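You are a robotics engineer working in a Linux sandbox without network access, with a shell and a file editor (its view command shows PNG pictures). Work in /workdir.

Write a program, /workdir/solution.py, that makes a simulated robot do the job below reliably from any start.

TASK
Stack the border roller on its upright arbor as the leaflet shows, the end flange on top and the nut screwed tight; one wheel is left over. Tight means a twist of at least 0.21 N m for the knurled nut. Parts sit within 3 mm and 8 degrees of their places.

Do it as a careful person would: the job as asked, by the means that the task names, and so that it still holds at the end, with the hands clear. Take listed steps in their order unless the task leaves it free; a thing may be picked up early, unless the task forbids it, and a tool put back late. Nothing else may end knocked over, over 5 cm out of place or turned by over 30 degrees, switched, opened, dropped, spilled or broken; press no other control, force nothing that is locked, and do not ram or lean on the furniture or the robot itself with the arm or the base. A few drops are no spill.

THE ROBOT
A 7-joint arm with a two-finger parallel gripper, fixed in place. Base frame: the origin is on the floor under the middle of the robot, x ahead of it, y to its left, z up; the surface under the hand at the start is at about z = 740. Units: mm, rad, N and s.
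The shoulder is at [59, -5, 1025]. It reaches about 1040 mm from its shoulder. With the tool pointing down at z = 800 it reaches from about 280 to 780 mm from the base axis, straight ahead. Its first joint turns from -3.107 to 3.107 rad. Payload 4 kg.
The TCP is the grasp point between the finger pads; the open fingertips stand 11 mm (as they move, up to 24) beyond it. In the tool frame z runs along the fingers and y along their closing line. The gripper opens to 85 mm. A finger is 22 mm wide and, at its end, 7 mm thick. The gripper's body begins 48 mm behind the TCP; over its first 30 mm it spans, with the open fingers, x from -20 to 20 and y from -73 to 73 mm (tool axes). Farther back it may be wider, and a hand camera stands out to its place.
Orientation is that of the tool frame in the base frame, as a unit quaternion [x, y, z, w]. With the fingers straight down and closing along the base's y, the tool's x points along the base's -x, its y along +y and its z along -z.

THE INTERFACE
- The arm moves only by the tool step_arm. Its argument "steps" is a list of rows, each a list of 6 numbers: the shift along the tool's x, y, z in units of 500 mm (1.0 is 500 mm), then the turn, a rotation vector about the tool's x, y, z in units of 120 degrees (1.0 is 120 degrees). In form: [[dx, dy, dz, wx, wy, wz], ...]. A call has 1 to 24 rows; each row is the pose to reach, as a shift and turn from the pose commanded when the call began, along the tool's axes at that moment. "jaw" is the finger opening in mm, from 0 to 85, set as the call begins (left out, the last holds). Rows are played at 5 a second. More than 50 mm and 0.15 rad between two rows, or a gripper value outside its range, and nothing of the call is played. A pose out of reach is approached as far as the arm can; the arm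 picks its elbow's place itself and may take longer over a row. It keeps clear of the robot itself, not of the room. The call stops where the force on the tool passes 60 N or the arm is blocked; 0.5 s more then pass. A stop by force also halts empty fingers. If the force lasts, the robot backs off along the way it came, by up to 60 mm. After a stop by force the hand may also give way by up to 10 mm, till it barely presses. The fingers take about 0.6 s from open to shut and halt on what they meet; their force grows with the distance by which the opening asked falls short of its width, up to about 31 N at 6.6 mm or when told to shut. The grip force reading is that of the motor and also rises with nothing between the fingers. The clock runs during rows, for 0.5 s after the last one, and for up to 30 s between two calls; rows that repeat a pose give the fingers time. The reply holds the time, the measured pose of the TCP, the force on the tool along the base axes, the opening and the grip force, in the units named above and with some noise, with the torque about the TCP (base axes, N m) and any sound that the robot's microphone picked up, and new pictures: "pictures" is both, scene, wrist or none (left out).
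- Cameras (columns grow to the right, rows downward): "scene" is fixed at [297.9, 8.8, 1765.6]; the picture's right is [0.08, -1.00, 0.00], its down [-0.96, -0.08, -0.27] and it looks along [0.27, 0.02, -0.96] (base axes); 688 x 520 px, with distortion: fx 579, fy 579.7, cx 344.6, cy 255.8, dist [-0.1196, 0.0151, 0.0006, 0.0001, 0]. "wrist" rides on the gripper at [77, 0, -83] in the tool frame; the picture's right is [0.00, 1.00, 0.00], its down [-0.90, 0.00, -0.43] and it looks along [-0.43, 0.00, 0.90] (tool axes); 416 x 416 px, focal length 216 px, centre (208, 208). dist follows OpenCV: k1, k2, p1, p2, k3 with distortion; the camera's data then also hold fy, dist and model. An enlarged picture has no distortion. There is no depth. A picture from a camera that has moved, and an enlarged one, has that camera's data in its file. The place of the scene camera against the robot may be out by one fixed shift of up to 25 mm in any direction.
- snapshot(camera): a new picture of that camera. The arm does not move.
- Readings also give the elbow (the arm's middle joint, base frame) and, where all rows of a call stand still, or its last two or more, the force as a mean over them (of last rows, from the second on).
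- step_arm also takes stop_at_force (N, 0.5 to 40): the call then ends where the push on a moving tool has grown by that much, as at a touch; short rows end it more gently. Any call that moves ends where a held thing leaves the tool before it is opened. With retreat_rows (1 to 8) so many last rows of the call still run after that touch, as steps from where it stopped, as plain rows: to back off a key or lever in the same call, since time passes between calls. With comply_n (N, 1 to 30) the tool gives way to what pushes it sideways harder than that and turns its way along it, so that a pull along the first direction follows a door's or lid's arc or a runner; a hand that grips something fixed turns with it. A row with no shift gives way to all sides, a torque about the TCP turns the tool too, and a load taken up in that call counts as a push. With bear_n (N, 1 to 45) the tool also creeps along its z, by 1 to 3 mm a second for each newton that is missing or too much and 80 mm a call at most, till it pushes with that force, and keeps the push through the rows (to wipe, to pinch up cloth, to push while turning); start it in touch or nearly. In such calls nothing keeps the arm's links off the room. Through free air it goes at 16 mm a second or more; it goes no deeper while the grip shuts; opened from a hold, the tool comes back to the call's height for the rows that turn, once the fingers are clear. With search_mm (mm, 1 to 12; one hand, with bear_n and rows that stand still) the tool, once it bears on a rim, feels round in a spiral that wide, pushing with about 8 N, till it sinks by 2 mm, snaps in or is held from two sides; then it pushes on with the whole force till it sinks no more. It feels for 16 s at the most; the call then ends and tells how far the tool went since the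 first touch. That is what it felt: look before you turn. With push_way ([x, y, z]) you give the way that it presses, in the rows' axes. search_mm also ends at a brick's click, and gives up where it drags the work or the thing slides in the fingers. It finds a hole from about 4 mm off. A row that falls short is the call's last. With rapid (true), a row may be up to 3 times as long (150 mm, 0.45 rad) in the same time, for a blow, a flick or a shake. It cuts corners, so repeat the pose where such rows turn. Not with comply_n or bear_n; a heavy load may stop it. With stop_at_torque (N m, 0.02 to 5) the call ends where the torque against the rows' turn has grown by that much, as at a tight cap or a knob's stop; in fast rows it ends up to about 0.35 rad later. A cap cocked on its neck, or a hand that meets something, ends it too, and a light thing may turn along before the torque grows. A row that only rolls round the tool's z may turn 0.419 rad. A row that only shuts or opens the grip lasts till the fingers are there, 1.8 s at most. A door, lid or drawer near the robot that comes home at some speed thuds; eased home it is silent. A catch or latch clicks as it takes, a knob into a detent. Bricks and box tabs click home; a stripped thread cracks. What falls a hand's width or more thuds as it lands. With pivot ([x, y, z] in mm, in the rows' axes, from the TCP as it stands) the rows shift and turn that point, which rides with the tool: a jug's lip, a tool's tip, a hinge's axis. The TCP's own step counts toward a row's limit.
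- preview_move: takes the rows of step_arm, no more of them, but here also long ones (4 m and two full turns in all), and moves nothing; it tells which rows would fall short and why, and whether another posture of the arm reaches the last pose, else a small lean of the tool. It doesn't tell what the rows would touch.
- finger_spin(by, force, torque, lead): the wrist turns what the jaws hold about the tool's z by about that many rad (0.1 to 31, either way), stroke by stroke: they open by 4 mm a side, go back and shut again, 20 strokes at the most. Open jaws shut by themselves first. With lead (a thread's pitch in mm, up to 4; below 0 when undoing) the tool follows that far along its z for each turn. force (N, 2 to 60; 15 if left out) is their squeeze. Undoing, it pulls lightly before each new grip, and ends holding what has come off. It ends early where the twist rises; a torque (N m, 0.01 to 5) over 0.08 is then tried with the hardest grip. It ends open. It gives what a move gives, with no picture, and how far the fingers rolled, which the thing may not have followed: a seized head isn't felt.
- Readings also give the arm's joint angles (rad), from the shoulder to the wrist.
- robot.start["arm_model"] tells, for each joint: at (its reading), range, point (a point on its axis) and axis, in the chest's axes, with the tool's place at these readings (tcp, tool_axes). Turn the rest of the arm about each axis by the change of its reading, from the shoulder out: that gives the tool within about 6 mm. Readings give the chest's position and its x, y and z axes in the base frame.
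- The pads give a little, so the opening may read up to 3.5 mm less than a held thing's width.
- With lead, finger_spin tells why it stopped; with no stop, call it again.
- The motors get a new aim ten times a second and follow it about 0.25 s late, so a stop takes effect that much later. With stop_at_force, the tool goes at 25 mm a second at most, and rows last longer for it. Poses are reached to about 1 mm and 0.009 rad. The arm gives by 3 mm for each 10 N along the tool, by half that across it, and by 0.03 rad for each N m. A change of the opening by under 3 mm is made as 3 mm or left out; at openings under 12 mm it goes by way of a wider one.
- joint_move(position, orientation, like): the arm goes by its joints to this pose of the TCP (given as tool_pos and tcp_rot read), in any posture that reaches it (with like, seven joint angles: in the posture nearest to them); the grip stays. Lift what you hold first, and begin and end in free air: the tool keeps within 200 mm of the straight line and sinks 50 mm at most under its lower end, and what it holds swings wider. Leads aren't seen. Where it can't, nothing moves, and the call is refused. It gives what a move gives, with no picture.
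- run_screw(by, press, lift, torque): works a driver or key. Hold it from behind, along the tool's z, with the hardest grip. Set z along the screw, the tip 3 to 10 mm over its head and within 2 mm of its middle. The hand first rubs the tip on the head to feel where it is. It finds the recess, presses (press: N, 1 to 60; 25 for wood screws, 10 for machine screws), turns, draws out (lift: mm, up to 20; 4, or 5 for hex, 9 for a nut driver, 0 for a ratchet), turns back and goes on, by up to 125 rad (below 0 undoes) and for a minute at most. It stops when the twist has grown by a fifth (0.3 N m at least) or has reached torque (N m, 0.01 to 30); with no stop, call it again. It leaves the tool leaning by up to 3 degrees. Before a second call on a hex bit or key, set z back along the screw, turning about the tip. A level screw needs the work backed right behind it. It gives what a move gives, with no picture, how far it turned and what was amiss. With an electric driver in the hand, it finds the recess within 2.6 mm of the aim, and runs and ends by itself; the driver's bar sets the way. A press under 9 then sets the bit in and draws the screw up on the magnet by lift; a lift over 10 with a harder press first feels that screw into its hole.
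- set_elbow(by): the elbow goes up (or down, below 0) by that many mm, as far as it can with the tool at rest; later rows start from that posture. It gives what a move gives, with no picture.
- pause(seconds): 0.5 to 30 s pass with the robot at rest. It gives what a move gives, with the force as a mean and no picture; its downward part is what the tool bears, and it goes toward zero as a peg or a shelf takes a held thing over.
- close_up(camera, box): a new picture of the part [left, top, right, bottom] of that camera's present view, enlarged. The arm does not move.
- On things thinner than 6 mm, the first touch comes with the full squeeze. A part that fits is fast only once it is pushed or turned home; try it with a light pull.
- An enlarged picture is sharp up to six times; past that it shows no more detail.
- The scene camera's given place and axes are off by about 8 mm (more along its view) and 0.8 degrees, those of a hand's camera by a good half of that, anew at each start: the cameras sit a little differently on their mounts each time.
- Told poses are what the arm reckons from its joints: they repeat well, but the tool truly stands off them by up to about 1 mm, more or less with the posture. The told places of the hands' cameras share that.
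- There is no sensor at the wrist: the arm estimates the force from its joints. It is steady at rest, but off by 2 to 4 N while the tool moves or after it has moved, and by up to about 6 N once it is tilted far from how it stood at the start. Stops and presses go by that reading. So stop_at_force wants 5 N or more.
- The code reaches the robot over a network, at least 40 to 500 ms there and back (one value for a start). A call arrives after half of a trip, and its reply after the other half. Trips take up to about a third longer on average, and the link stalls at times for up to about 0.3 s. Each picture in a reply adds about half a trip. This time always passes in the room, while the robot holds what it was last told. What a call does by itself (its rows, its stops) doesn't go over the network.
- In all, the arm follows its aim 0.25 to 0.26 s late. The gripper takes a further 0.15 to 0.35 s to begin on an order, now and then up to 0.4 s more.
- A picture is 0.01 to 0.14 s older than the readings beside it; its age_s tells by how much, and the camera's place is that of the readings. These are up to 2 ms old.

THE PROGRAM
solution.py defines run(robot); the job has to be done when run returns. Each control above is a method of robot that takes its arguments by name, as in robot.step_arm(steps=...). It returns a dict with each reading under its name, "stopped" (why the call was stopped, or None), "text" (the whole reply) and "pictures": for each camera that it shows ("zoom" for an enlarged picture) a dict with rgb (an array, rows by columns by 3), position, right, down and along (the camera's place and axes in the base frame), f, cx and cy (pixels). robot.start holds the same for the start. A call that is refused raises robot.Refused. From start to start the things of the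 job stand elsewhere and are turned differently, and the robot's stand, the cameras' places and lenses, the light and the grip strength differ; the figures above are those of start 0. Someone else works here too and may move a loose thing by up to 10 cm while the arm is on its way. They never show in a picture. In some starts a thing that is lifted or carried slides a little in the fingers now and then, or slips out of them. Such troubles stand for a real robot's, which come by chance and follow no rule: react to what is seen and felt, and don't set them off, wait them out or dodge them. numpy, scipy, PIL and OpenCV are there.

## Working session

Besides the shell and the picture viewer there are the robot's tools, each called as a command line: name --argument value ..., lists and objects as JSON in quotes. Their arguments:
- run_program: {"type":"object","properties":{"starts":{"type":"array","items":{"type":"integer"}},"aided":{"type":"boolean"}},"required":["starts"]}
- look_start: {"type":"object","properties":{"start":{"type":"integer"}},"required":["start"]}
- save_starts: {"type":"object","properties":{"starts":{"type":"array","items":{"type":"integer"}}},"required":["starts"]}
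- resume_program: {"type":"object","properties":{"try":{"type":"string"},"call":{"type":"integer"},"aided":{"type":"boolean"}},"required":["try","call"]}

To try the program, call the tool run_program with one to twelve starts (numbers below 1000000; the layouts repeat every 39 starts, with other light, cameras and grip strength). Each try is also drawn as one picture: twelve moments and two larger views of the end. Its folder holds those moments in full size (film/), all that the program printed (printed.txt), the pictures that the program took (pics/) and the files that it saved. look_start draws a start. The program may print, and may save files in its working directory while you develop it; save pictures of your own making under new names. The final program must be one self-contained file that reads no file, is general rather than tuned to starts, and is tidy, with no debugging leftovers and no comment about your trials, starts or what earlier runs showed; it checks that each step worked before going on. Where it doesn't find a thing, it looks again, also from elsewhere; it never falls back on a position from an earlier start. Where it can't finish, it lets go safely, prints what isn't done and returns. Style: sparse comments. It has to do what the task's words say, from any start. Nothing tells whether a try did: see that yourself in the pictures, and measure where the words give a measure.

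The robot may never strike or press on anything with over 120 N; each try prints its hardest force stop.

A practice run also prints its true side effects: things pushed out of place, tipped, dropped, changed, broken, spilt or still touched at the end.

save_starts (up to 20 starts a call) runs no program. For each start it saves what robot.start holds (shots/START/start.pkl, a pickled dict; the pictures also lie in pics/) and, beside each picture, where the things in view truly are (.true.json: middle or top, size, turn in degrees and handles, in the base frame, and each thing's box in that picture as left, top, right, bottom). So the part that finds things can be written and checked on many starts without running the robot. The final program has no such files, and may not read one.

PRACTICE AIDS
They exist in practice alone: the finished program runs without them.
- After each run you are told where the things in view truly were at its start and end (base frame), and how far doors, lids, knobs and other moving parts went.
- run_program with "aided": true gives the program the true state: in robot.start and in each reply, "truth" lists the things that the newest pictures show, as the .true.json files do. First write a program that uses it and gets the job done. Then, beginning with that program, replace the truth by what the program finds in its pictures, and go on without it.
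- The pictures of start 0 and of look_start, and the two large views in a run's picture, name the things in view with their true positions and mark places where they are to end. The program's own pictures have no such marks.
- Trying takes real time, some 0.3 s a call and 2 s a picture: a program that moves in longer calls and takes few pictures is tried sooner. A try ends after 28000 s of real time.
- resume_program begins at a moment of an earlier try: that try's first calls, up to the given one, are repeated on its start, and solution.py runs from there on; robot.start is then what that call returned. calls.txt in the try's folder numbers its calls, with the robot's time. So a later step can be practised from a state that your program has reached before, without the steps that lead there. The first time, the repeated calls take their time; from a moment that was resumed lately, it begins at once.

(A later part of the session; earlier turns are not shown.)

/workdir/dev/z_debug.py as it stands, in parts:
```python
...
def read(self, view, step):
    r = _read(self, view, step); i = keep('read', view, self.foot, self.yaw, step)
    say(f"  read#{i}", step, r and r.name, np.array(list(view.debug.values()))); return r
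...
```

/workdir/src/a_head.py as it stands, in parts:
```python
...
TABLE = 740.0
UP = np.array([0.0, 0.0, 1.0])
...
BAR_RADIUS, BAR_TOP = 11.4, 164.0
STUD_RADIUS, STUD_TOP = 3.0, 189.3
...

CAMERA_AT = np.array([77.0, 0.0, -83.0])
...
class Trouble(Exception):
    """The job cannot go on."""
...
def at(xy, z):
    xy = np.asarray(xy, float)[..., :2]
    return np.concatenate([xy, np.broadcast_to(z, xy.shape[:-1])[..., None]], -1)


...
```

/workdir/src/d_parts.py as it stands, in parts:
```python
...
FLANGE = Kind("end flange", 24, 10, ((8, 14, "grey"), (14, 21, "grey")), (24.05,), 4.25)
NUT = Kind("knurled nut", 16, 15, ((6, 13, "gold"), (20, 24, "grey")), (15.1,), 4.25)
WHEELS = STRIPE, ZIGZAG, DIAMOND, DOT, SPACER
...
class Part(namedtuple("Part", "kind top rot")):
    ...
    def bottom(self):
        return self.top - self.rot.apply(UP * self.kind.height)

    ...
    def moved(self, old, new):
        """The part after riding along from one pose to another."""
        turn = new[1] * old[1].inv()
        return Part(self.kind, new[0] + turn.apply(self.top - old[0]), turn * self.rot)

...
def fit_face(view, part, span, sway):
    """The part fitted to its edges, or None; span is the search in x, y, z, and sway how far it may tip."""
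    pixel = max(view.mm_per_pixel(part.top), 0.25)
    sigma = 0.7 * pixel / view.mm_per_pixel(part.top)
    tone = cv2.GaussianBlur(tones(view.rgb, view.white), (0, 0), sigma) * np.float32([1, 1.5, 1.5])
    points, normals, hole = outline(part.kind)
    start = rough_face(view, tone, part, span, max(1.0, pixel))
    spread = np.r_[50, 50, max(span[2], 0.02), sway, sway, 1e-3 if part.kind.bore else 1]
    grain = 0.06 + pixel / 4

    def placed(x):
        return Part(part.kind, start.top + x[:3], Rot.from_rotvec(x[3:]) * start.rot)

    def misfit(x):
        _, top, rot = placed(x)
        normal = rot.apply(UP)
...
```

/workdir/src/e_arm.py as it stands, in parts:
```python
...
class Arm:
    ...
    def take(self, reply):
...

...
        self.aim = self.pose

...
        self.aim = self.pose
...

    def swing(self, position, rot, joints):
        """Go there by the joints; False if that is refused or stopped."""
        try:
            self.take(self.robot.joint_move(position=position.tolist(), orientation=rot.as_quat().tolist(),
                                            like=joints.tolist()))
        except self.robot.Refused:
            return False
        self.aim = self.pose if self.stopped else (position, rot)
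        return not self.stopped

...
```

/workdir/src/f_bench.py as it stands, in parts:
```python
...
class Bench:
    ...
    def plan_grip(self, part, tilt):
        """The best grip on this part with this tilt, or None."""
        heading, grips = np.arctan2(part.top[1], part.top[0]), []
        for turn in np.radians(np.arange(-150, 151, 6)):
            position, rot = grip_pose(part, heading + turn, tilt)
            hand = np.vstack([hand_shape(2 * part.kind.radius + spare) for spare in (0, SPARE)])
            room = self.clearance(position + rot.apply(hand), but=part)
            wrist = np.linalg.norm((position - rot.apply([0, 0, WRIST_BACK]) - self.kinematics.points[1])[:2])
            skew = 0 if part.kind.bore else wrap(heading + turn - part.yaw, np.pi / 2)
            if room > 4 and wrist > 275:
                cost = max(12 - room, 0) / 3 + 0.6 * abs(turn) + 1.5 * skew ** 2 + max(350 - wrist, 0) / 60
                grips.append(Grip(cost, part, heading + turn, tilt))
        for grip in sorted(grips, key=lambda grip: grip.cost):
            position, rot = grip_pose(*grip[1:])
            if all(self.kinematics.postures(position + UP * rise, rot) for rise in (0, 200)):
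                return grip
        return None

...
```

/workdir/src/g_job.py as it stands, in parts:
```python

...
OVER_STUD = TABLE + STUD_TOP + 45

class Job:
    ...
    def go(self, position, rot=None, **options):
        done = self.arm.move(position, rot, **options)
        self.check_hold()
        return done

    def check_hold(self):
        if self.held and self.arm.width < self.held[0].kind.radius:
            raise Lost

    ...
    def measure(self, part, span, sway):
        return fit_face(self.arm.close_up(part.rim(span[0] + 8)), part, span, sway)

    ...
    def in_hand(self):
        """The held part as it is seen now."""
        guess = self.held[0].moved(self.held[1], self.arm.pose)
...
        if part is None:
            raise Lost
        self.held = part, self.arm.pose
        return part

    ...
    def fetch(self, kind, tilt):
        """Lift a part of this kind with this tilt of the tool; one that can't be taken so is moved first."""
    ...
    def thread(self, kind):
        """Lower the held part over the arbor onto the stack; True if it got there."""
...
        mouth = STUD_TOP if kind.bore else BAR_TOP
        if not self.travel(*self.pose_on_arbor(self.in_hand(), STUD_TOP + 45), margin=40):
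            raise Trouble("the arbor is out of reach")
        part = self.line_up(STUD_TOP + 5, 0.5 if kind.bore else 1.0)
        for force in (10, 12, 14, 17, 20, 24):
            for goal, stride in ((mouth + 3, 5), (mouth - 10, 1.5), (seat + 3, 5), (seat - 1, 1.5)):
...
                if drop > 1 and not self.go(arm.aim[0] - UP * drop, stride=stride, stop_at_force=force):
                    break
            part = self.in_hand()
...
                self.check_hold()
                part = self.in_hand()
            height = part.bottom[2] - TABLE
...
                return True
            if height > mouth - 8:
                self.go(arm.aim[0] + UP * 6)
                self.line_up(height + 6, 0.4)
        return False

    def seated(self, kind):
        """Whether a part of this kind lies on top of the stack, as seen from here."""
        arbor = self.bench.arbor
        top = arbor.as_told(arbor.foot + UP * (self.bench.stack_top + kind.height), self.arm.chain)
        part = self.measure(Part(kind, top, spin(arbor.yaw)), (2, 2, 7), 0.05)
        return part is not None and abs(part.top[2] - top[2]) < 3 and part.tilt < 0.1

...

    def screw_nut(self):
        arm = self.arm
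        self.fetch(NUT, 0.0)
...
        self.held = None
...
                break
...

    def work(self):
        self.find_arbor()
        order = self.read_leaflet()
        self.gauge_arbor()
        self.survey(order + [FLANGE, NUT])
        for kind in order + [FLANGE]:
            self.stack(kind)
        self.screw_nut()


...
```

```bash
cd /workdir && python - <<'E'
p='/workdir/src/d_parts.py'; s=open(p).read()
s=s.replace("(15.3,), 4.25)","(15.1,), 4.25)").replace("max(span[2], 0.3)","max(span[2], 0.02)")
open(p,'w').write(s)
p='/workdir/src/f_bench.py'; s=open(p).read()
s=s.replace("for rise in (0, 250)","for rise in (0, 200)")
open(p,'w').write(s)
p='/workdir/src/e_arm.py'; s=open(p).read()
s=s.replace('''    def swing(self''','''    def feel_down(self):
        """Press down and feel round till the held part sinks."""
        way = self.aim[1].inv().apply(-UP).tolist()
        self.take(self.robot.step_arm(steps=[[0.0] * 6] * 2, bear_n=8, search_mm=4, push_way=way))
        self.aim = self.pose

    def screw(self, angle, torque):
        """Spin what the fingers hold; True if the twist rose to this torque."""
        self.take(self.robot.finger_spin(by=angle, force=15, torque=torque, lead=np.sign(angle) * PITCH))
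        self.aim = self.pose
        return "twist" in (self.stopped or "")

    def swing(self''')
open(p,'w').write(s)
p='/workdir/src/a_head.py'; s=open(p).read()
s=s.replace("STUD_RADIUS, STUD_TOP = 3.0, 189.3\n","STUD_RADIUS, STUD_TOP = 3.0, 189.3\nTHREAD_TOP, PITCH = 181.0, 1.25\n")
open(p,'w').write(s)
p='/workdir/src/g_job.py'; s=open(p).read()
s=s.replace("PITCH, TIGHT = 1.25, 0.35\n","SNUG, TIGHT = 0.25, 0.35\n")
s=s.replace('''        part = self.measure(guess, (8, 8, 6), 0.15) or self.measure(guess, (20, 20, 16), 0.4)
''','''        sway = 0.005 if guess.kind is NUT else 0.15
        part = self.measure(guess, (8, 8, 6), sway) or self.measure(guess, (20, 20, 16), 3 * sway)
''')
s=s.replace('''        arm, seat = self.arm, self.bench.stack_top
''','''        arm, seat = self.arm, THREAD_TOP if kind is NUT else self.bench.stack_top
''')
s=s.replace('''            for goal, stride in ((mouth + 3, 5), (mouth - 10, 1.5), (seat + 3, 5), (seat - 1, 1.5)):
                drop = self.held[0].moved(self.held[1], arm.pose).bottom[2] - TABLE - goal
''','''            for goal, stride in ((mouth + 3, 5), (mouth - 10, 1.5), (seat + 3, 5), (seat - 1, 1.5)):
                drop = self.held[0].moved(self.held[1], arm.pose).bottom[2] - TABLE - max(goal, seat - 1)
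''')
s=s.replace('''            height = part.bottom[2] - TABLE
            if height < seat + 2.5:
''','''            if kind.bore and part.bottom[2] - TABLE > mouth - 4:
                arm.feel_down()
                self.check_hold()
                part = self.in_hand()
            height = part.bottom[2] - TABLE
            if height < seat + (4 if kind is NUT else 2.5):
''')
i=s.index("    def screw_nut"); j=s.index("    def work")
s=s[:i]+'''    def screw_nut(self):
        arm = self.arm
        self.fetch(NUT, 0.0)
        if not self.thread(NUT):
            raise Trouble("nut not on")
        self.held = None
        for _ in range(6):
            if arm.screw(12, SNUG):
                break
            self.seated(NUT)
        arm.screw(1.5, TIGHT)
        print("nut", self.seated(NUT), arm.screw(1.5, SNUG), arm.reply["fingers rolled"])
        self.go(at(arm.aim[0], OVER_STUD + 60))

'''+s[j:]
open(p,'w').write(s)
E
cat > dev/sm.py <<'E'
import sys,re,glob
for d in sorted(glob.glob(f'/workdir/runs/{sys.argv[1]}_start*')):
    T=open(d+'/trace.txt').read().split('\n'); print('==',d.split('/')[-1]); cur=''
    n=0
    for l in T:
        if l.startswith('> stack') or l.startswith('> screw'): cur=l[2:]
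        m=re.search(r'moved \[([^\]]*)\]',l)
        big=m and max(abs(float(x)) for x in m.group(1).split())>3.5
        stop=l.startswith('  t=') and re.search(r'\] (\S*[a-z].*)$',l.split('q=')[1]) and 'rolled' not in l
        if 'FAIL' in l or 'REFUSED' in l or big or stop or l.startswith(('< grasp','< thread','< seated','> set_down','Traceback')) or (l.startswith('> survey') and cur):
            n+=1
            if n<=int(sys.argv[2]) : print('  ',cur[6:12],re.sub(r'q=\[[^\]]*\]','',l)[:170])
E
./build.sh dev/z_debug.py
```

```text
1135 solution.py
```

run_program --starts '[1,2,3,4,5,6,7,8]'

```text
start 1: the program ran to its end; ended at 677 s after 297 calls; force stops 0; side effects: none; picture: runs/018_start1/film.png
truly, at the start (base frame, mm): stripe wheel middle [443.0, -39.0, 746.0], turned 101.0 degrees; zigzag wheel middle [686.0, 268.0, 751.0], turned -12.0 degrees; spacer wheel middle [629.0, -153.0, 746.0], turned -115.0 degrees; diamond wheel middle [536.0, 169.0, 755.0], turned 44.0 degrees; spacer wheel middle [639.0, 357.0, 746.0], turned 95.0 degrees; zigzag wheel middle [522.0, -209.0, 751.0], turned -51.0 degrees; stripe wheel middle [720.0, 106.0, 746.0], turned 122.0 degrees; end flange middle [508.0, -315.0, 745.0], turned 45.0 degrees; knurled nut middle [759.0, -34.0, 747.0], turned 7.0 degrees
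truly, at the end (base frame, mm): stripe wheel middle [600.0, 50.0, 786.0], turned -179.0 degrees; zigzag wheel middle [600.0, 50.0, 804.0], turned 0.0 degrees; diamond wheel middle [600.0, 50.0, 842.0], turned 89.0 degrees; zigzag wheel middle [600.0, 50.0, 879.0], turned -2.0 degrees; stripe wheel middle [600.0, 50.0, 896.0], turned 177.0 degrees; end flange middle [600.0, 50.0, 908.0], turned 42.0 degrees; knurled nut middle [600.0, 50.0, 920.0], turned -43.0 degrees; dot wheel middle [560.0, 275.0, 751.0], turned -85.0 degrees; leaflet middle [921.0, 57.0, 873.0], turned -87.0 degrees
nut True True 0.035

start 2: the program ran to its end; ended at 133 s after 79 calls; force stops 0; side effects: none; picture: runs/018_start2/film.png
truly, at the start (base frame, mm): stripe wheel middle [504.0, -44.0, 746.0], turned -140.0 degrees; zigzag wheel middle [715.0, 299.0, 751.0], turned -34.0 degrees; spacer wheel middle [736.0, -245.0, 746.0], turned -2.0 degrees; diamond wheel middle [467.0, 77.0, 755.0], turned 62.0 degrees; spacer wheel middle [574.0, 401.0, 746.0], turned -115.0 degrees; zigzag wheel middle [448.0, -239.0, 751.0], turned -173.0 degrees; stripe wheel middle [768.0, 98.0, 746.0], turned 139.0 degrees; end flange middle [632.0, -364.0, 745.0], turned -42.0 degrees; knurled nut middle [639.0, -160.0, 747.0], turned -15.0 degrees
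truly, at the end (base frame, mm): stripe wheel middle [650.0, 50.0, 786.0], turned -179.0 degrees; zigzag wheel middle [719.0, 294.0, 751.0], turned -36.0 degrees; spacer wheel middle [736.0, -245.0, 746.0], turned -2.0 degrees; diamond wheel middle [467.0, 77.0, 755.0], turned 62.0 degrees; spacer wheel middle [574.0, 401.0, 746.0], turned -115.0 degrees; zigzag wheel middle [448.0, -239.0, 751.0], turned -173.0 degrees; stripe wheel middle [768.0, 98.0, 746.0], turned 139.0 degrees; end flange middle [632.0, -364.0, 745.0], turned -42.0 degrees; knurled nut middle [639.0, -160.0, 747.0], turned -15.0 degrees; dot wheel middle [610.0, 275.0, 751.0], turned -85.0 degrees; leaflet middle [977.0, 25.0, 873.0], turned -99.0 degrees
Not done: lost

start 3: the program ran to its end; ended at 213 s after 118 calls; force stops 0; side effects: none; picture: runs/018_start3/film.png
truly, at the start (base frame, mm): stripe wheel middle [559.0, -138.0, 746.0], turned -56.0 degrees; zigzag wheel middle [736.0, 226.0, 751.0], turned 104.0 degrees; spacer wheel middle [648.0, -237.0, 746.0], turned 16.0 degrees; diamond wheel middle [498.0, 111.0, 755.0], turned -62.0 degrees; spacer wheel middle [644.0, 340.0, 746.0], turned 172.0 degrees; zigzag wheel middle [395.0, -98.0, 751.0], turned 170.0 degrees; stripe wheel middle [637.0, 158.0, 746.0], turned 174.0 degrees; end flange middle [380.0, 10.0, 745.0], turned -110.0 degrees; knurled nut middle [578.0, -373.0, 747.0], turned 108.0 degrees
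truly, at the end (base frame, mm): stripe wheel middle [559.0, -138.0, 746.0], turned -56.0 degrees; zigzag wheel middle [600.0, 0.0, 804.0], turned 89.0 degrees; spacer wheel middle [600.0, 0.0, 821.0], turned -1.0 degrees; diamond wheel middle [498.0, 111.0, 755.0], turned -62.0 degrees; spacer wheel middle [644.0, 340.0, 746.0], turned 172.0 degrees; zigzag wheel middle [395.0, -98.0, 751.0], turned 170.0 degrees; stripe wheel middle [600.0, 0.0, 786.0], turned -180.0 degrees; end flange middle [380.0, 10.0, 745.0], turned -110.0 degrees; knurled nut middle [578.0, -373.0, 747.0], turned 108.0 degrees; dot wheel middle [560.0, 225.0, 751.0], turned -85.0 degrees; leaflet middle [906.0, -116.0, 873.0], turned -95.0 degrees
Not done: not seated

start 4: the program ran to its end; ended at 132 s after 84 calls; force stops 0; side effects: none; picture: runs/018_start4/film.png
truly, at the start (base frame, mm): stripe wheel middle [657.0, -127.0, 746.0], turned -123.0 degrees; zigzag wheel middle [826.0, 189.0, 751.0], turned 163.0 degrees; spacer wheel middle [647.0, -250.0, 746.0], turned 108.0 degrees; diamond wheel middle [550.0, -12.0, 755.0], turned -57.0 degrees; spacer wheel middle [493.0, 319.0, 746.0], turned 40.0 degrees; zigzag wheel middle [485.0, -128.0, 751.0], turned -138.0 degrees; stripe wheel middle [779.0, 86.0, 746.0], turned -1.0 degrees; end flange middle [790.0, -322.0, 745.0], turned -60.0 degrees; knurled nut middle [739.0, -146.0, 747.0], turned -164.0 degrees; dot wheel middle [610.0, 225.0, 751.0], turned -85.0 degrees
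truly, at the end (base frame, mm): stripe wheel middle [657.0, -127.0, 746.0], turned -123.0 degrees; zigzag wheel middle [745.0, 103.0, 768.0], turned -155.0 degrees; spacer wheel middle [647.0, -250.0, 746.0], turned 108.0 degrees; diamond wheel middle [550.0, -12.0, 755.0], turned -57.0 degrees; spacer wheel middle [493.0, 319.0, 746.0], turned 40.0 degrees; zigzag wheel middle [485.0, -128.0, 751.0], turned -138.0 degrees; stripe wheel middle [650.0, 0.0, 786.0], turned 0.0 degrees; end flange middle [790.0, -322.0, 745.0], turned -60.0 degrees; knurled nut middle [739.0, -146.0, 747.0], turned -164.0 degrees; dot wheel middle [610.0, 225.0, 751.0], turned -85.0 degrees; leaflet middle [959.0, -85.0, 873.0], turned -94.0 degrees
Not done: lost

start 5: the program ran to its end; ended at 192 s after 124 calls; force stops 0; side effects: none; picture: runs/018_start5/film.png
truly, at the start (base frame, mm): stripe wheel middle [438.0, -104.0, 746.0], turned 66.0 degrees; zigzag wheel middle [651.0, 205.0, 751.0], turned -76.0 degrees; spacer wheel middle [666.0, -253.0, 746.0], turned -153.0 degrees; diamond wheel middle [560.0, 77.0, 755.0], turned 83.0 degrees; spacer wheel middle [455.0, 283.0, 746.0], turned 135.0 degrees; zigzag wheel middle [364.0, -225.0, 751.0], turned -151.0 degrees; stripe wheel middle [661.0, 61.0, 746.0], turned -14.0 degrees; end flange middle [470.0, 58.0, 745.0], turned -77.0 degrees; knurled nut middle [579.0, -441.0, 747.0], turned -16.0 degrees
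truly, at the end (base frame, mm): stripe wheel middle [600.0, -50.0, 786.0], turned 0.0 degrees; zigzag wheel middle [600.0, -50.0, 804.0], turned -90.0 degrees; spacer wheel middle [600.0, -51.0, 821.0], turned -90.0 degrees; diamond wheel middle [560.0, 77.0, 755.0], turned 83.0 degrees; spacer wheel middle [455.0, 283.0, 746.0], turned 135.0 degrees; zigzag wheel middle [364.0, -225.0, 751.0], turned -151.0 degrees; stripe wheel middle [661.0, 61.0, 746.0], turned -14.0 degrees; end flange middle [470.0, 58.0, 745.0], turned -77.0 degrees; knurled nut middle [579.0, -441.0, 747.0], turned -16.0 degrees; dot wheel middle [560.0, 175.0, 751.0], turned -85.0 degrees; leaflet middle [904.0, -1.0, 873.0], turned -77.0 degrees
Not done: not seated

start 6: the program ran to its end; ended at 204 s after 116 calls; force stops 0; side effects: none; picture: runs/018_start6/film.png
truly, at the start (base frame, mm): stripe wheel middle [653.0, -175.0, 746.0], turned 115.0 degrees; zigzag wheel middle [755.0, 236.0, 751.0], turned -62.0 degrees; spacer wheel middle [781.0, -311.0, 746.0], turned 34.0 degrees; diamond wheel middle [639.0, 68.0, 755.0], turned 174.0 degrees; spacer wheel middle [485.0, 177.0, 746.0], turned 164.0 degrees; zigzag wheel middle [463.0, -158.0, 751.0], turned 51.0 degrees; stripe wheel middle [747.0, 65.0, 746.0], turned 157.0 degrees; end flange middle [649.0, -417.0, 745.0], turned 105.0 degrees; knurled nut middle [649.0, -290.0, 747.0], turned -167.0 degrees
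truly, at the end (base frame, mm): stripe wheel middle [700.0, -50.0, 786.0], turned 88.0 degrees; zigzag wheel middle [700.0, -50.0, 804.0], turned -90.0 degrees; spacer wheel middle [700.0, -50.0, 821.0], turned 90.0 degrees; diamond wheel middle [639.0, 68.0, 755.0], turned 174.0 degrees; spacer wheel middle [485.0, 177.0, 746.0], turned 164.0 degrees; zigzag wheel middle [463.0, -158.0, 751.0], turned 51.0 degrees; stripe wheel middle [747.0, 65.0, 746.0], turned 157.0 degrees; end flange middle [649.0, -417.0, 745.0], turned 105.0 degrees; knurled nut middle [649.0, -290.0, 747.0], turned -167.0 degrees; dot wheel middle [660.0, 175.0, 751.0], turned -85.0 degrees; leaflet middle [990.0, -125.0, 873.0], turned -71.0 degrees
Not done: not seated

start 7: the program ran to its end; ended at 182 s after 116 calls; force stops 0; side effects: none; picture: runs/018_start7/film.png
truly, at the start (base frame, mm): stripe wheel middle [511.0, 91.0, 746.0], turned -117.0 degrees; zigzag wheel middle [692.0, 332.0, 751.0], turned -163.0 degrees; spacer wheel middle [617.0, -37.0, 746.0], turned -36.0 degrees; diamond wheel middle [500.0, 238.0, 755.0], turned 61.0 degrees; spacer wheel middle [587.0, 425.0, 746.0], turned 91.0 degrees; zigzag wheel middle [486.0, -107.0, 751.0], turned -178.0 degrees; stripe wheel middle [713.0, 233.0, 746.0], turned -138.0 degrees; end flange middle [649.0, -281.0, 745.0], turned -111.0 degrees; knurled nut middle [670.0, -149.0, 747.0], turned -172.0 degrees
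truly, at the end (base frame, mm): stripe wheel middle [511.0, 91.0, 746.0], turned -117.0 degrees; zigzag wheel middle [650.0, 100.0, 804.0], turned -179.0 degrees; diamond wheel middle [500.0, 238.0, 755.0], turned 61.0 degrees; spacer wheel middle [650.0, 100.0, 821.0], turned 90.0 degrees; stripe wheel middle [650.0, 100.0, 786.0], turned 180.0 degrees; end flange middle [649.0, -281.0, 745.0], turned -111.0 degrees; knurled nut middle [670.0, -149.0, 747.0], turned -172.0 degrees; leaflet middle [935.0, 69.0, 873.0], turned -82.0 degrees; dot wheel middle [610.0, 325.0, 751.0], turned -85.0 degrees
Not done: not seated

start 8: the program ran to its end; ended at 212 s after 126 calls; force stops 0; side effects: roller wheel1 is still touched; roller wheel2 is still touched; picture: runs/018_start8/film.png
truly, at the start (base frame, mm): stripe wheel middle [555.0, 42.0, 746.0], turned -83.0 degrees; zigzag wheel middle [705.0, 475.0, 751.0], turned 13.0 degrees; spacer wheel middle [503.0, -35.0, 746.0], turned -149.0 degrees; diamond wheel middle [491.0, 308.0, 755.0], turned 67.0 degrees; spacer wheel middle [409.0, 387.0, 746.0], turned -48.0 degrees; zigzag wheel middle [414.0, 105.0, 751.0], turned 65.0 degrees; stripe wheel middle [604.0, 335.0, 746.0], turned 134.0 degrees; end flange middle [713.0, 16.0, 745.0], turned -82.0 degrees; knurled nut middle [659.0, -184.0, 747.0], turned -80.0 degrees
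truly, at the end (base frame, mm): stripe wheel middle [600.0, 200.0, 787.0], turned 1.0 degrees; zigzag wheel middle [600.0, 200.0, 804.0], turned 1.0 degrees; spacer wheel middle [600.0, 200.0, 821.0], turned -90.0 degrees; diamond wheel middle [491.0, 308.0, 755.0], turned 67.0 degrees; spacer wheel middle [409.0, 387.0, 746.0], turned -48.0 degrees; zigzag wheel middle [414.0, 105.0, 751.0], turned 65.0 degrees; stripe wheel middle [604.0, 335.0, 746.0], turned 134.0 degrees; end flange middle [713.0, 16.0, 745.0], turned -82.0 degrees; knurled nut middle [659.0, -184.0, 747.0], turned -80.0 degrees; dot wheel middle [560.0, 425.0, 751.0], turned -85.0 degrees; leaflet middle [883.0, 141.0, 873.0], turned -94.0 degrees
Not done: the spacer wheel does not go down the arbor
```

```bash
cd /workdir && python dev/sm.py 018 10; echo; tail -12 runs/018_start2/trace.txt | cut -c1-200; echo; tail -8 runs/018_start4/trace.txt | cut -c1-200
```

```text
== 018_start1
   spacer   fit#53 OK spacer [600.46  48.49 831.19] yaw 1.7 tilt 19.7 moved [-0.98 -1.1   4.86] [0.53 0.56 0.58]
   spacer   fit#54 OK spacer [593.33  46.62 826.26] yaw -66.9 tilt 37.1 moved [-7.21 -1.97 -3.81] [0.17 0.54 0.75]
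   nut > set_down 0.4363323129985824 0.0
   nut   fit#112 FAIL knurle [601.69  50.9  932.66] yaw -0.1 tilt 0.3 moved [0.69 1.06 3.01] [1.   1.   0.42]
   nut < seated False
== 018_start2
   zigzag   t=133.4 [712.  294.4 823.2] w=0.0 F=[3.2 1.6 1.3]  stopped in row 2: the held thing left the tool; the commanded pose is now the measured one stopped in row 2=the held 
== 018_start3
   spacer   fit#53 OK spacer [598.79   0.48 832.34] yaw 0.8 tilt 17.5 moved [-0.68  1.03  5.03] [0.33 0.65 0.67]
== 018_start4
   zigzag   t=132.2 [704.5  65.6 978.4] w=1.5 F=[ 2.3 -0.3  1. ]  stopped in row 5: the held thing left the tool; the commanded pose is now the measured one heard=thud stopped in r
== 018_start5
   spacer   fit#51 OK spacer [598.88 -52.22 831.32] yaw 90.7 tilt 19.7 moved [-0.34 -1.41  3.93] [0.5  0.54 0.67]
== 018_start6
   stripe   t=122.8 [693.2 -46.8 807.8] w=55.7 F=[2.7 1.6 0.3]  stopped in row 24: the force on the tool changed by as much as was asked; the commanded pose now lies on the row's l
   spacer   t=194.2 [692.7 -52.2 911.4] w=41.5 F=[ 0.  0. -2.]  stopped in row 4: the force on the tool changed by as much as was asked; the commanded pose now lies on the row's li
== 018_start7
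   zigzag   fit#41 OK zigzag [648.69  99.69 989.77] yaw -2.8 tilt 1.1 moved [ 0.17 -0.25 -6.2 ] [0.89 1.   1.  ]
== 018_start8
   stripe   t=116.9 [592.6 197.3 862. ] w=55.7 F=[1.  0.  2.8]  stopped in row 13: the force on the tool changed by as much as was asked; the commanded pose now lies on the row's l
   spacer   t=197.1 [590.6 198.6 915.1] w=42.1 F=[ 0.7 -2.2  3.4]  stopped in row 4: the force on the tool changed by as much as was asked; the commanded pose now lies on the row's
   spacer   t=198.7 [590.7 198.8 915.2] w=42.1 F=[ 0.3 -1.4  2.6]  stopped in row 3: the force on the tool changed by as much as was asked; the commanded pose now lies on the row's
   spacer   fit#53 OK spacer [599.28 199.14 833.34] yaw 91.7 tilt 21.4 moved [ 0.69 -0.92  6.63] [0.58 0.58 0.67]
   spacer   fit#55 OK spacer [599.29 199.23 839.1 ] yaw 89.6 tilt 26.5 moved [-0.12 -0.47  7.54] [0.25 0.6  0.67]
   spacer   fit#56 OK spacer [598.31 199.45 848.21] yaw 86.0 tilt 30.6 moved [-0.77  0.05  9.77] [0.28 0.58 0.67]
   spacer < thread False

> grasp grip cost 0.33 az 47 tilt 50 zigzag [715.73 301.35 762.  ] yaw -30.0 tilt 0.0
  t=122.8 [643.7  47.6 994.7] w=72.8 F=[2.8 0.  0.4] q=[ 0.19  0.33  0.25  2.08 -2.09  0.27  2.18] 
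> travel_by False   30
  t=125.0 [711.  297.  893.4] w=72.5 F=[ 2.1 -1.1  2.3] q=[ 0.23  0.78 -0.02  1.63 -1.68  0.41  2.09] 
> glance 
  find#37 [('zig', 0.98, 716, 299)]
  t=126.9 [711.  294.3 802.4] w=72.5 F=[2.8 0.3 3.1] q=[ 0.27  0.95  0.04  1.65 -2.05  0.51  2.47] 
  fit#38 OK zigzag [716.68 299.5  762.  ] yaw -34.0 tilt 0.6 moved [ 0.71  0.68 -0.  ] [0.89 1.   1.  ]
  t=129.6 [711.2 294.8 762.9] w=72.5 F=[3.7 0.4 3.1] q=[ 0.28  1.03  0.07  1.64 -2.15  0.56  2.57] 
  fit#39 OK zigzag [716.55 299.59 762.  ] yaw -34.2 tilt 0.2 moved [-0.13  0.09  0.  ] [0.97 1.   1.  ]
  t=131.6 [711.4 294.5 763.4] w=55.5 F=[3.6 0.3 3.1] q=[ 0.28  1.03  0.07  1.64 -2.15  0.56  2.57] 
  t=133.4 [712.  294.4 823.2] w=0.0 F=[3.2 1.6 1.3] q=[ 0.25  0.91  0.01  1.66 -1.99  0.48  2.42] stopped in row 2: the held thing left the tool; the commanded pose is now the measured one stopped in 

  fit#41 OK zigzag [825.71 187.28 761.94] yaw -17.5 tilt 2.6 moved [ 0.12  0.01 -0.03] [0.86 1.   1.  ]
  t=127.4 [818.  187.4 763.4] w=55.9 F=[ 1.5 -1.9  0.6] q=[ 0.32  1.11 -0.11  1.4  -1.12 -0.46  0.85] 
  t=128.6 [817.5 187.4 823.1] w=55.9 F=[ 1.5 -1.2 -1.2] q=[ 0.34  0.99 -0.07  1.42 -1.33 -0.41  1.04] 
> thread zigzag wheel
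  fit#42 OK zigzag [825.31 185.85 821.12] yaw -17.7 tilt 0.5 moved [ 0.1  -1.43 -0.52] [1. 1. 1.]
> travel_by True   40
  t=130.4 [817.7 187.2 942.9] w=55.9 F=[ 1.6 -2.7 -0.7] q=[ 0.26  0.81 -0.22  1.36 -1.79 -0.5   1.61] 
  t=132.2 [704.5  65.6 978.4] w=1.5 F=[ 2.3 -0.3  1. ] q=[-0.22  0.51 -0.44  1.89 -1.03 -0.21  1.15] stopped in row 5: the held thing left the tool; the commanded pose is now the measured one heard=th
```

```bash
cd /workdir && cat build.sh && wc -l src/*.py dev/*.py && cat src/a_head.py src/b_view.py src/c_arbor.py
```

```text
#!/bin/bash
cd /workdir; cat src/[a-y]_*.py "$@" > solution.py; python -c "import ast;ast.parse(open('solution.py').read())"; wc -l solution.py
   57 src/a_head.py
   98 src/b_view.py
   82 src/c_arbor.py
  178 src/d_parts.py
   59 src/d_sheet.py
  179 src/e_arm.py
   82 src/f_bench.py
  326 src/g_job.py
   77 dev/base.py
   20 dev/cal.py
   13 dev/cal2.py
   23 dev/cal3.py
   20 dev/col.py
   17 dev/det.py
   21 dev/grid.py
    8 dev/lay.py
   25 dev/leaf.py
   17 dev/lf.py
   27 dev/lg.py
   32 dev/lib.py
   30 dev/meas.py
   15 dev/mont.py
   12 dev/sm.py
   13 dev/tile.py
   35 dev/z_collect.py
   74 dev/z_debug.py
    3 dev/z_lenient.py
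 1543 total
"""Stack the border roller on its arbor, add the end flange and screw the nut tight."""
from collections import namedtuple
from functools import lru_cache

import cv2
import numpy as np
from scipy import ndimage
from scipy.optimize import least_squares
from scipy.spatial import Delaunay
from scipy.spatial.transform import Rotation as Rot

TABLE = 740.0
UP = np.array([0.0, 0.0, 1.0])

# The arbor; heights are above the table.
PLATE_HALF = np.array([39.0, 64.0])
PLATE_TOP = 8.0
WASHERS = np.array([[27.0, 52.0], [-27.0, 52.0], [-27.0, -52.0], [27.0, -52.0]])
WASHER_RADIUS, WASHER_TOP = 10.0, 9.5
COLLAR_RADIUS, COLLAR_TOP = 23.0, 40.0
BAR_RADIUS, BAR_TOP = 11.4, 164.0
STUD_RADIUS, STUD_TOP = 3.0, 189.3
THREAD_TOP, PITCH = 181.0, 1.25

CAMERA_AT = np.array([77.0, 0.0, -83.0])
CAMERA_AXES = Rot.from_matrix(np.array([[0, 1, 0], [-0.9021, 0, -0.4315], [-0.4315, 0, 0.9021]]).T)


class Trouble(Exception):
    """The job cannot go on."""


class Lost(Exception):
    """The part is no longer held as it should be."""


def unit(angle):
    angle = np.asarray(angle, float)
    return np.stack([np.cos(angle), np.sin(angle), np.zeros_like(angle)], -1)


def spin(angle):
    return Rot.from_rotvec(UP * angle)


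def wrap(angle, period=2 * np.pi):
    return (angle + period / 2) % period - period / 2


def at(xy, z):
    xy = np.asarray(xy, float)[..., :2]
    return np.concatenate([xy, np.broadcast_to(z, xy.shape[:-1])[..., None]], -1)


def circle(count):
    return unit((np.arange(count) + 0.5) * 2 * np.pi / count)


class View:
    """A picture with its camera; mount is the camera's shift and turn from its told pose."""

    def __init__(self, picture, mount=None, chain=None, white=None):
        self.rgb = np.asarray(picture["rgb"], np.float32)
        self.told_at = np.array(picture["position"], float)
        self.told_axes = Rot.from_matrix(np.array([picture[k] for k in ("right", "down", "along")]).T)
        self.focal = np.array([picture["f"], picture.get("fy", picture["f"])], float)
        self.centre = np.array([picture["cx"], picture["cy"]], float) - 0.5
        self.dist = picture.get("dist")
        self.chain = chain
        self.white = table_colour(self.rgb) if white is None else white
        self.set_mount(np.zeros(6) if mount is None else mount)

    def set_mount(self, mount):
        self.origin = self.told_at + self.told_axes.apply(mount[:3])
        self.axes = (self.told_axes * Rot.from_rotvec(mount[3:])).as_matrix()

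    def project(self, points):
        local = (points - self.origin) @ self.axes
        xy = local[..., :2] / np.maximum(local[..., 2:], 1e-3)
        if self.dist is not None:
            k1, k2, p1, p2, k3 = self.dist
            x, y = xy[..., 0], xy[..., 1]
            r2 = x * x + y * y
            gain = np.where(r2 < 2, 1 + k1 * r2 + k2 * r2 ** 2 + k3 * r2 ** 3, 1)
            xy = np.stack([x * gain + 2 * p1 * x * y + p2 * (r2 + 2 * x * x),
                           y * gain + p1 * (r2 + 2 * y * y) + 2 * p2 * x * y], -1)
        return xy * self.focal + self.centre

    def sample(self, points, image=None):
        """The image's values at these points of the room, NaN outside the picture."""
        image = self.rgb if image is None else image
        pixels = np.clip(self.project(points), -1e4, 1e4).astype(np.float32)
        flat = pixels.reshape(-1, 2)
        grid = np.resize(flat, (len(flat) // 1024 + 1, 1024, 2))
        values = cv2.remap(image, grid, None, cv2.INTER_LINEAR, borderValue=(np.nan,) * 4)
        return values.reshape(-1, *image.shape[2:])[:len(flat)].reshape(pixels.shape[:-1] + image.shape[2:])

    def mm_per_pixel(self, point):
        return (point - self.origin) @ self.axes[:, 2] / self.focal[0]


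def table_colour(rgb):
    pixels = rgb[::4, ::4].reshape(-1, 3)
    top = pixels.max(1)
    plain = (top > 0.6 * np.percentile(top, 90)) & (pixels.min(1) > 0.68 * top)
    return np.median(pixels[plain] if plain.any() else pixels, 0) + 1


def tones(rgb, white):
    """Lightness, redness and yellowness against a white, on a log scale."""
    r, g, b = np.moveaxis(np.log((rgb + 12) / (white + 12)), -1, 0)
    return np.stack([(r + g + b) / 3, r - g, (r + g) / 2 - b], -1).astype(np.float32)


def ground(low, high, step, z):
    x, y = np.meshgrid(np.arange(low[0], high[0], step), np.arange(low[1], high[1], step), indexing="ij")
    return at(np.stack([x, y], -1), z)


def peaks(score, size, floor):
    best = (score == ndimage.maximum_filter(score, size)) & (score > floor)
    return sorted(zip(*np.nonzero(best)), key=lambda ij: -score[ij])


def plate_paint(tone):
    dark = np.clip((-tone[..., 0] - 0.3) / 0.3, 0, 1)
    green = np.clip((-tone[..., 1] - 0.04) / 0.1, 0, 1)
    return np.nan_to_num(dark * green)


def find_plates(view):
    """Likely places of the arbor's plate, as (score, x, y, yaw), the best first."""
    step = 2.5
    points = ground((0, -900), (1050, 900), step, TABLE + PLATE_TOP)
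    paint = plate_paint(tones(view.sample(points), view.white))
    patch = ground((-90, -90), (91, 91), step, 0).reshape(-1, 3)
    yaws = np.radians(np.arange(0, 180, 5))
    scores = []
    for yaw in yaws:
        local = np.abs(spin(-yaw).apply(patch)[:, :2])
        outside = (local - PLATE_HALF).max(1)
        washer = np.linalg.norm(local - WASHERS[0], axis=1)
        green = (outside < -1) & (washer > WASHER_RADIUS + 1) & (np.linalg.norm(local, axis=1) > 30)
        rim = (outside > 3) & (outside < 14)
        bright = washer < WASHER_RADIUS - 2
        kernel = green / green.sum() - rim / rim.sum() - 0.5 * bright / bright.sum()
        scores.append(cv2.filter2D(paint, -1, kernel.reshape(73, 73).astype(np.float32)))
    best, which = np.max(scores, 0), np.argmax(scores, 0)
    found = []
    for ij in peaks(best, 31, 0.25)[:3]:
        x, y = points[ij][:2]
        ahead = np.arctan2(y, x)
        found.append((best[ij], x, y, ahead + wrap(yaws[which[ij]] - ahead, np.pi)))
    return found


def edge_offsets(view, points, normals, reach, image):
    """Along each normal: where the image falls most steeply, and how steeply."""
    step = view.mm_per_pixel(points.mean(0)) / 2
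    along = np.arange(-np.ceil(reach / step) - 2, np.ceil(reach / step) + 3) * step
    values = view.sample(points[:, None] + along[:, None] * normals[:, None], image)
    fall = np.nan_to_num(values[:, :-4] - values[:, 4:])
    best = fall.argmax(1)
    strength = fall.max(1)
    near = np.abs(np.arange(fall.shape[1]) - best[:, None]) <= 4
    weight = np.clip(fall - 0.6 * strength[:, None], 0, None) * near + 1e-9
    return weight @ along[2:-2] / weight.sum(1), strength


def find_discs(view, centres, radius, span):
    """Bright level discs that stand off these centres by one common shift; NaN for those not seen."""
    grey = cv2.GaussianBlur(np.log(view.rgb.mean(2) + 30), (0, 0), 1.0)
    ring, step = circle(32), radius / 12
    shifts = ground((-span, -span), (span, span), step, 0).reshape(-1, 1, 1, 3)
    inner, outer = (view.sample(shifts + centres[:, None] + ring * (radius + d), grey) for d in (-step, step))
    score = np.tanh(np.nan_to_num(inner - outer) / 0.15).mean((1, 2))
    found = centres + shifts[score.argmax()].ravel()
    ring = circle(64)
    design = np.c_[ring[:, :2], np.ones(len(ring))]
    for centre in found:
        for reach in (radius / 5, radius / 8):
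            offset, strength = edge_offsets(view, centre + ring * radius, ring, reach, grey)
            weight = np.clip(strength / max(np.percentile(strength, 70), 0.04), 0, 1)
            fit = least_squares(lambda x: weight * (design @ x - offset), np.zeros(3),
                                loss="cauchy", f_scale=radius / 60)
            centre[:2] += fit.x[:2]
        agree = (np.abs(design @ fit.x - offset) < radius / 30) & (weight > 0.25)
        if agree.mean() < 0.65 or abs(fit.x[2]) > radius / 8:
            centre[:] = np.nan
    return found


class Arbor:
    """The arbor's foot and yaw, fitted together with the hand camera's mount and the joints' offsets."""

    def __init__(self, x, y, yaw):
        self.foot, self.yaw = np.array([x, y, TABLE]), yaw
        self.mount, self.offsets = np.zeros(6), np.zeros(7)
        self.sightings = []

    def as_told(self, points, chain):
        """Where the arm, with its joints' points and axes in chain, reckons these true points to be."""
        joints, axes = chain
        return points - self.offsets @ np.cross(axes, points[..., None, :] - joints)

    def marks(self, chain):
        """The four washers and the stud's top."""
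        marks = np.vstack([at(WASHERS, WASHER_TOP), UP * STUD_TOP])
        return self.as_told(self.foot + spin(self.yaw).apply(marks), chain)

    def sight(self, view, which, radius, span):
        view.set_mount(self.mount)
        found = find_discs(view, self.marks(view.chain)[which], radius, span)
        seen = ~np.isnan(found[:, 0])
        if seen.any():
            self.sightings.append((view, np.array(which)[seen], view.project(found[seen])))
        return seen.sum()

    def misfits(self):
        """How far each sighting lies from its mark, in mm."""
        misfits = []
        for view, which, pixels in self.sightings:
            view.set_mount(self.mount)
            marks = self.marks(view.chain)[which]
            misfits.append((view.project(marks) - pixels) * view.mm_per_pixel(marks)[:, None])
        return np.concatenate(misfits).ravel()

    def fit(self):
        spread = np.r_[5, 5, 10, [0.01] * 3, [0.002] * 7]

        def residuals(x):
            self.foot, self.yaw, self.mount, self.offsets = x[:3], x[3], x[4:10], x[10:]
            return np.r_[self.misfits() / 0.3, (x[2] - TABLE) / 2, x[4:] / spread]

        start = np.r_[self.foot, self.yaw, self.mount, self.offsets]
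        residuals(least_squares(residuals, start, x_scale="jac", loss="soft_l1", f_scale=2).x)
```

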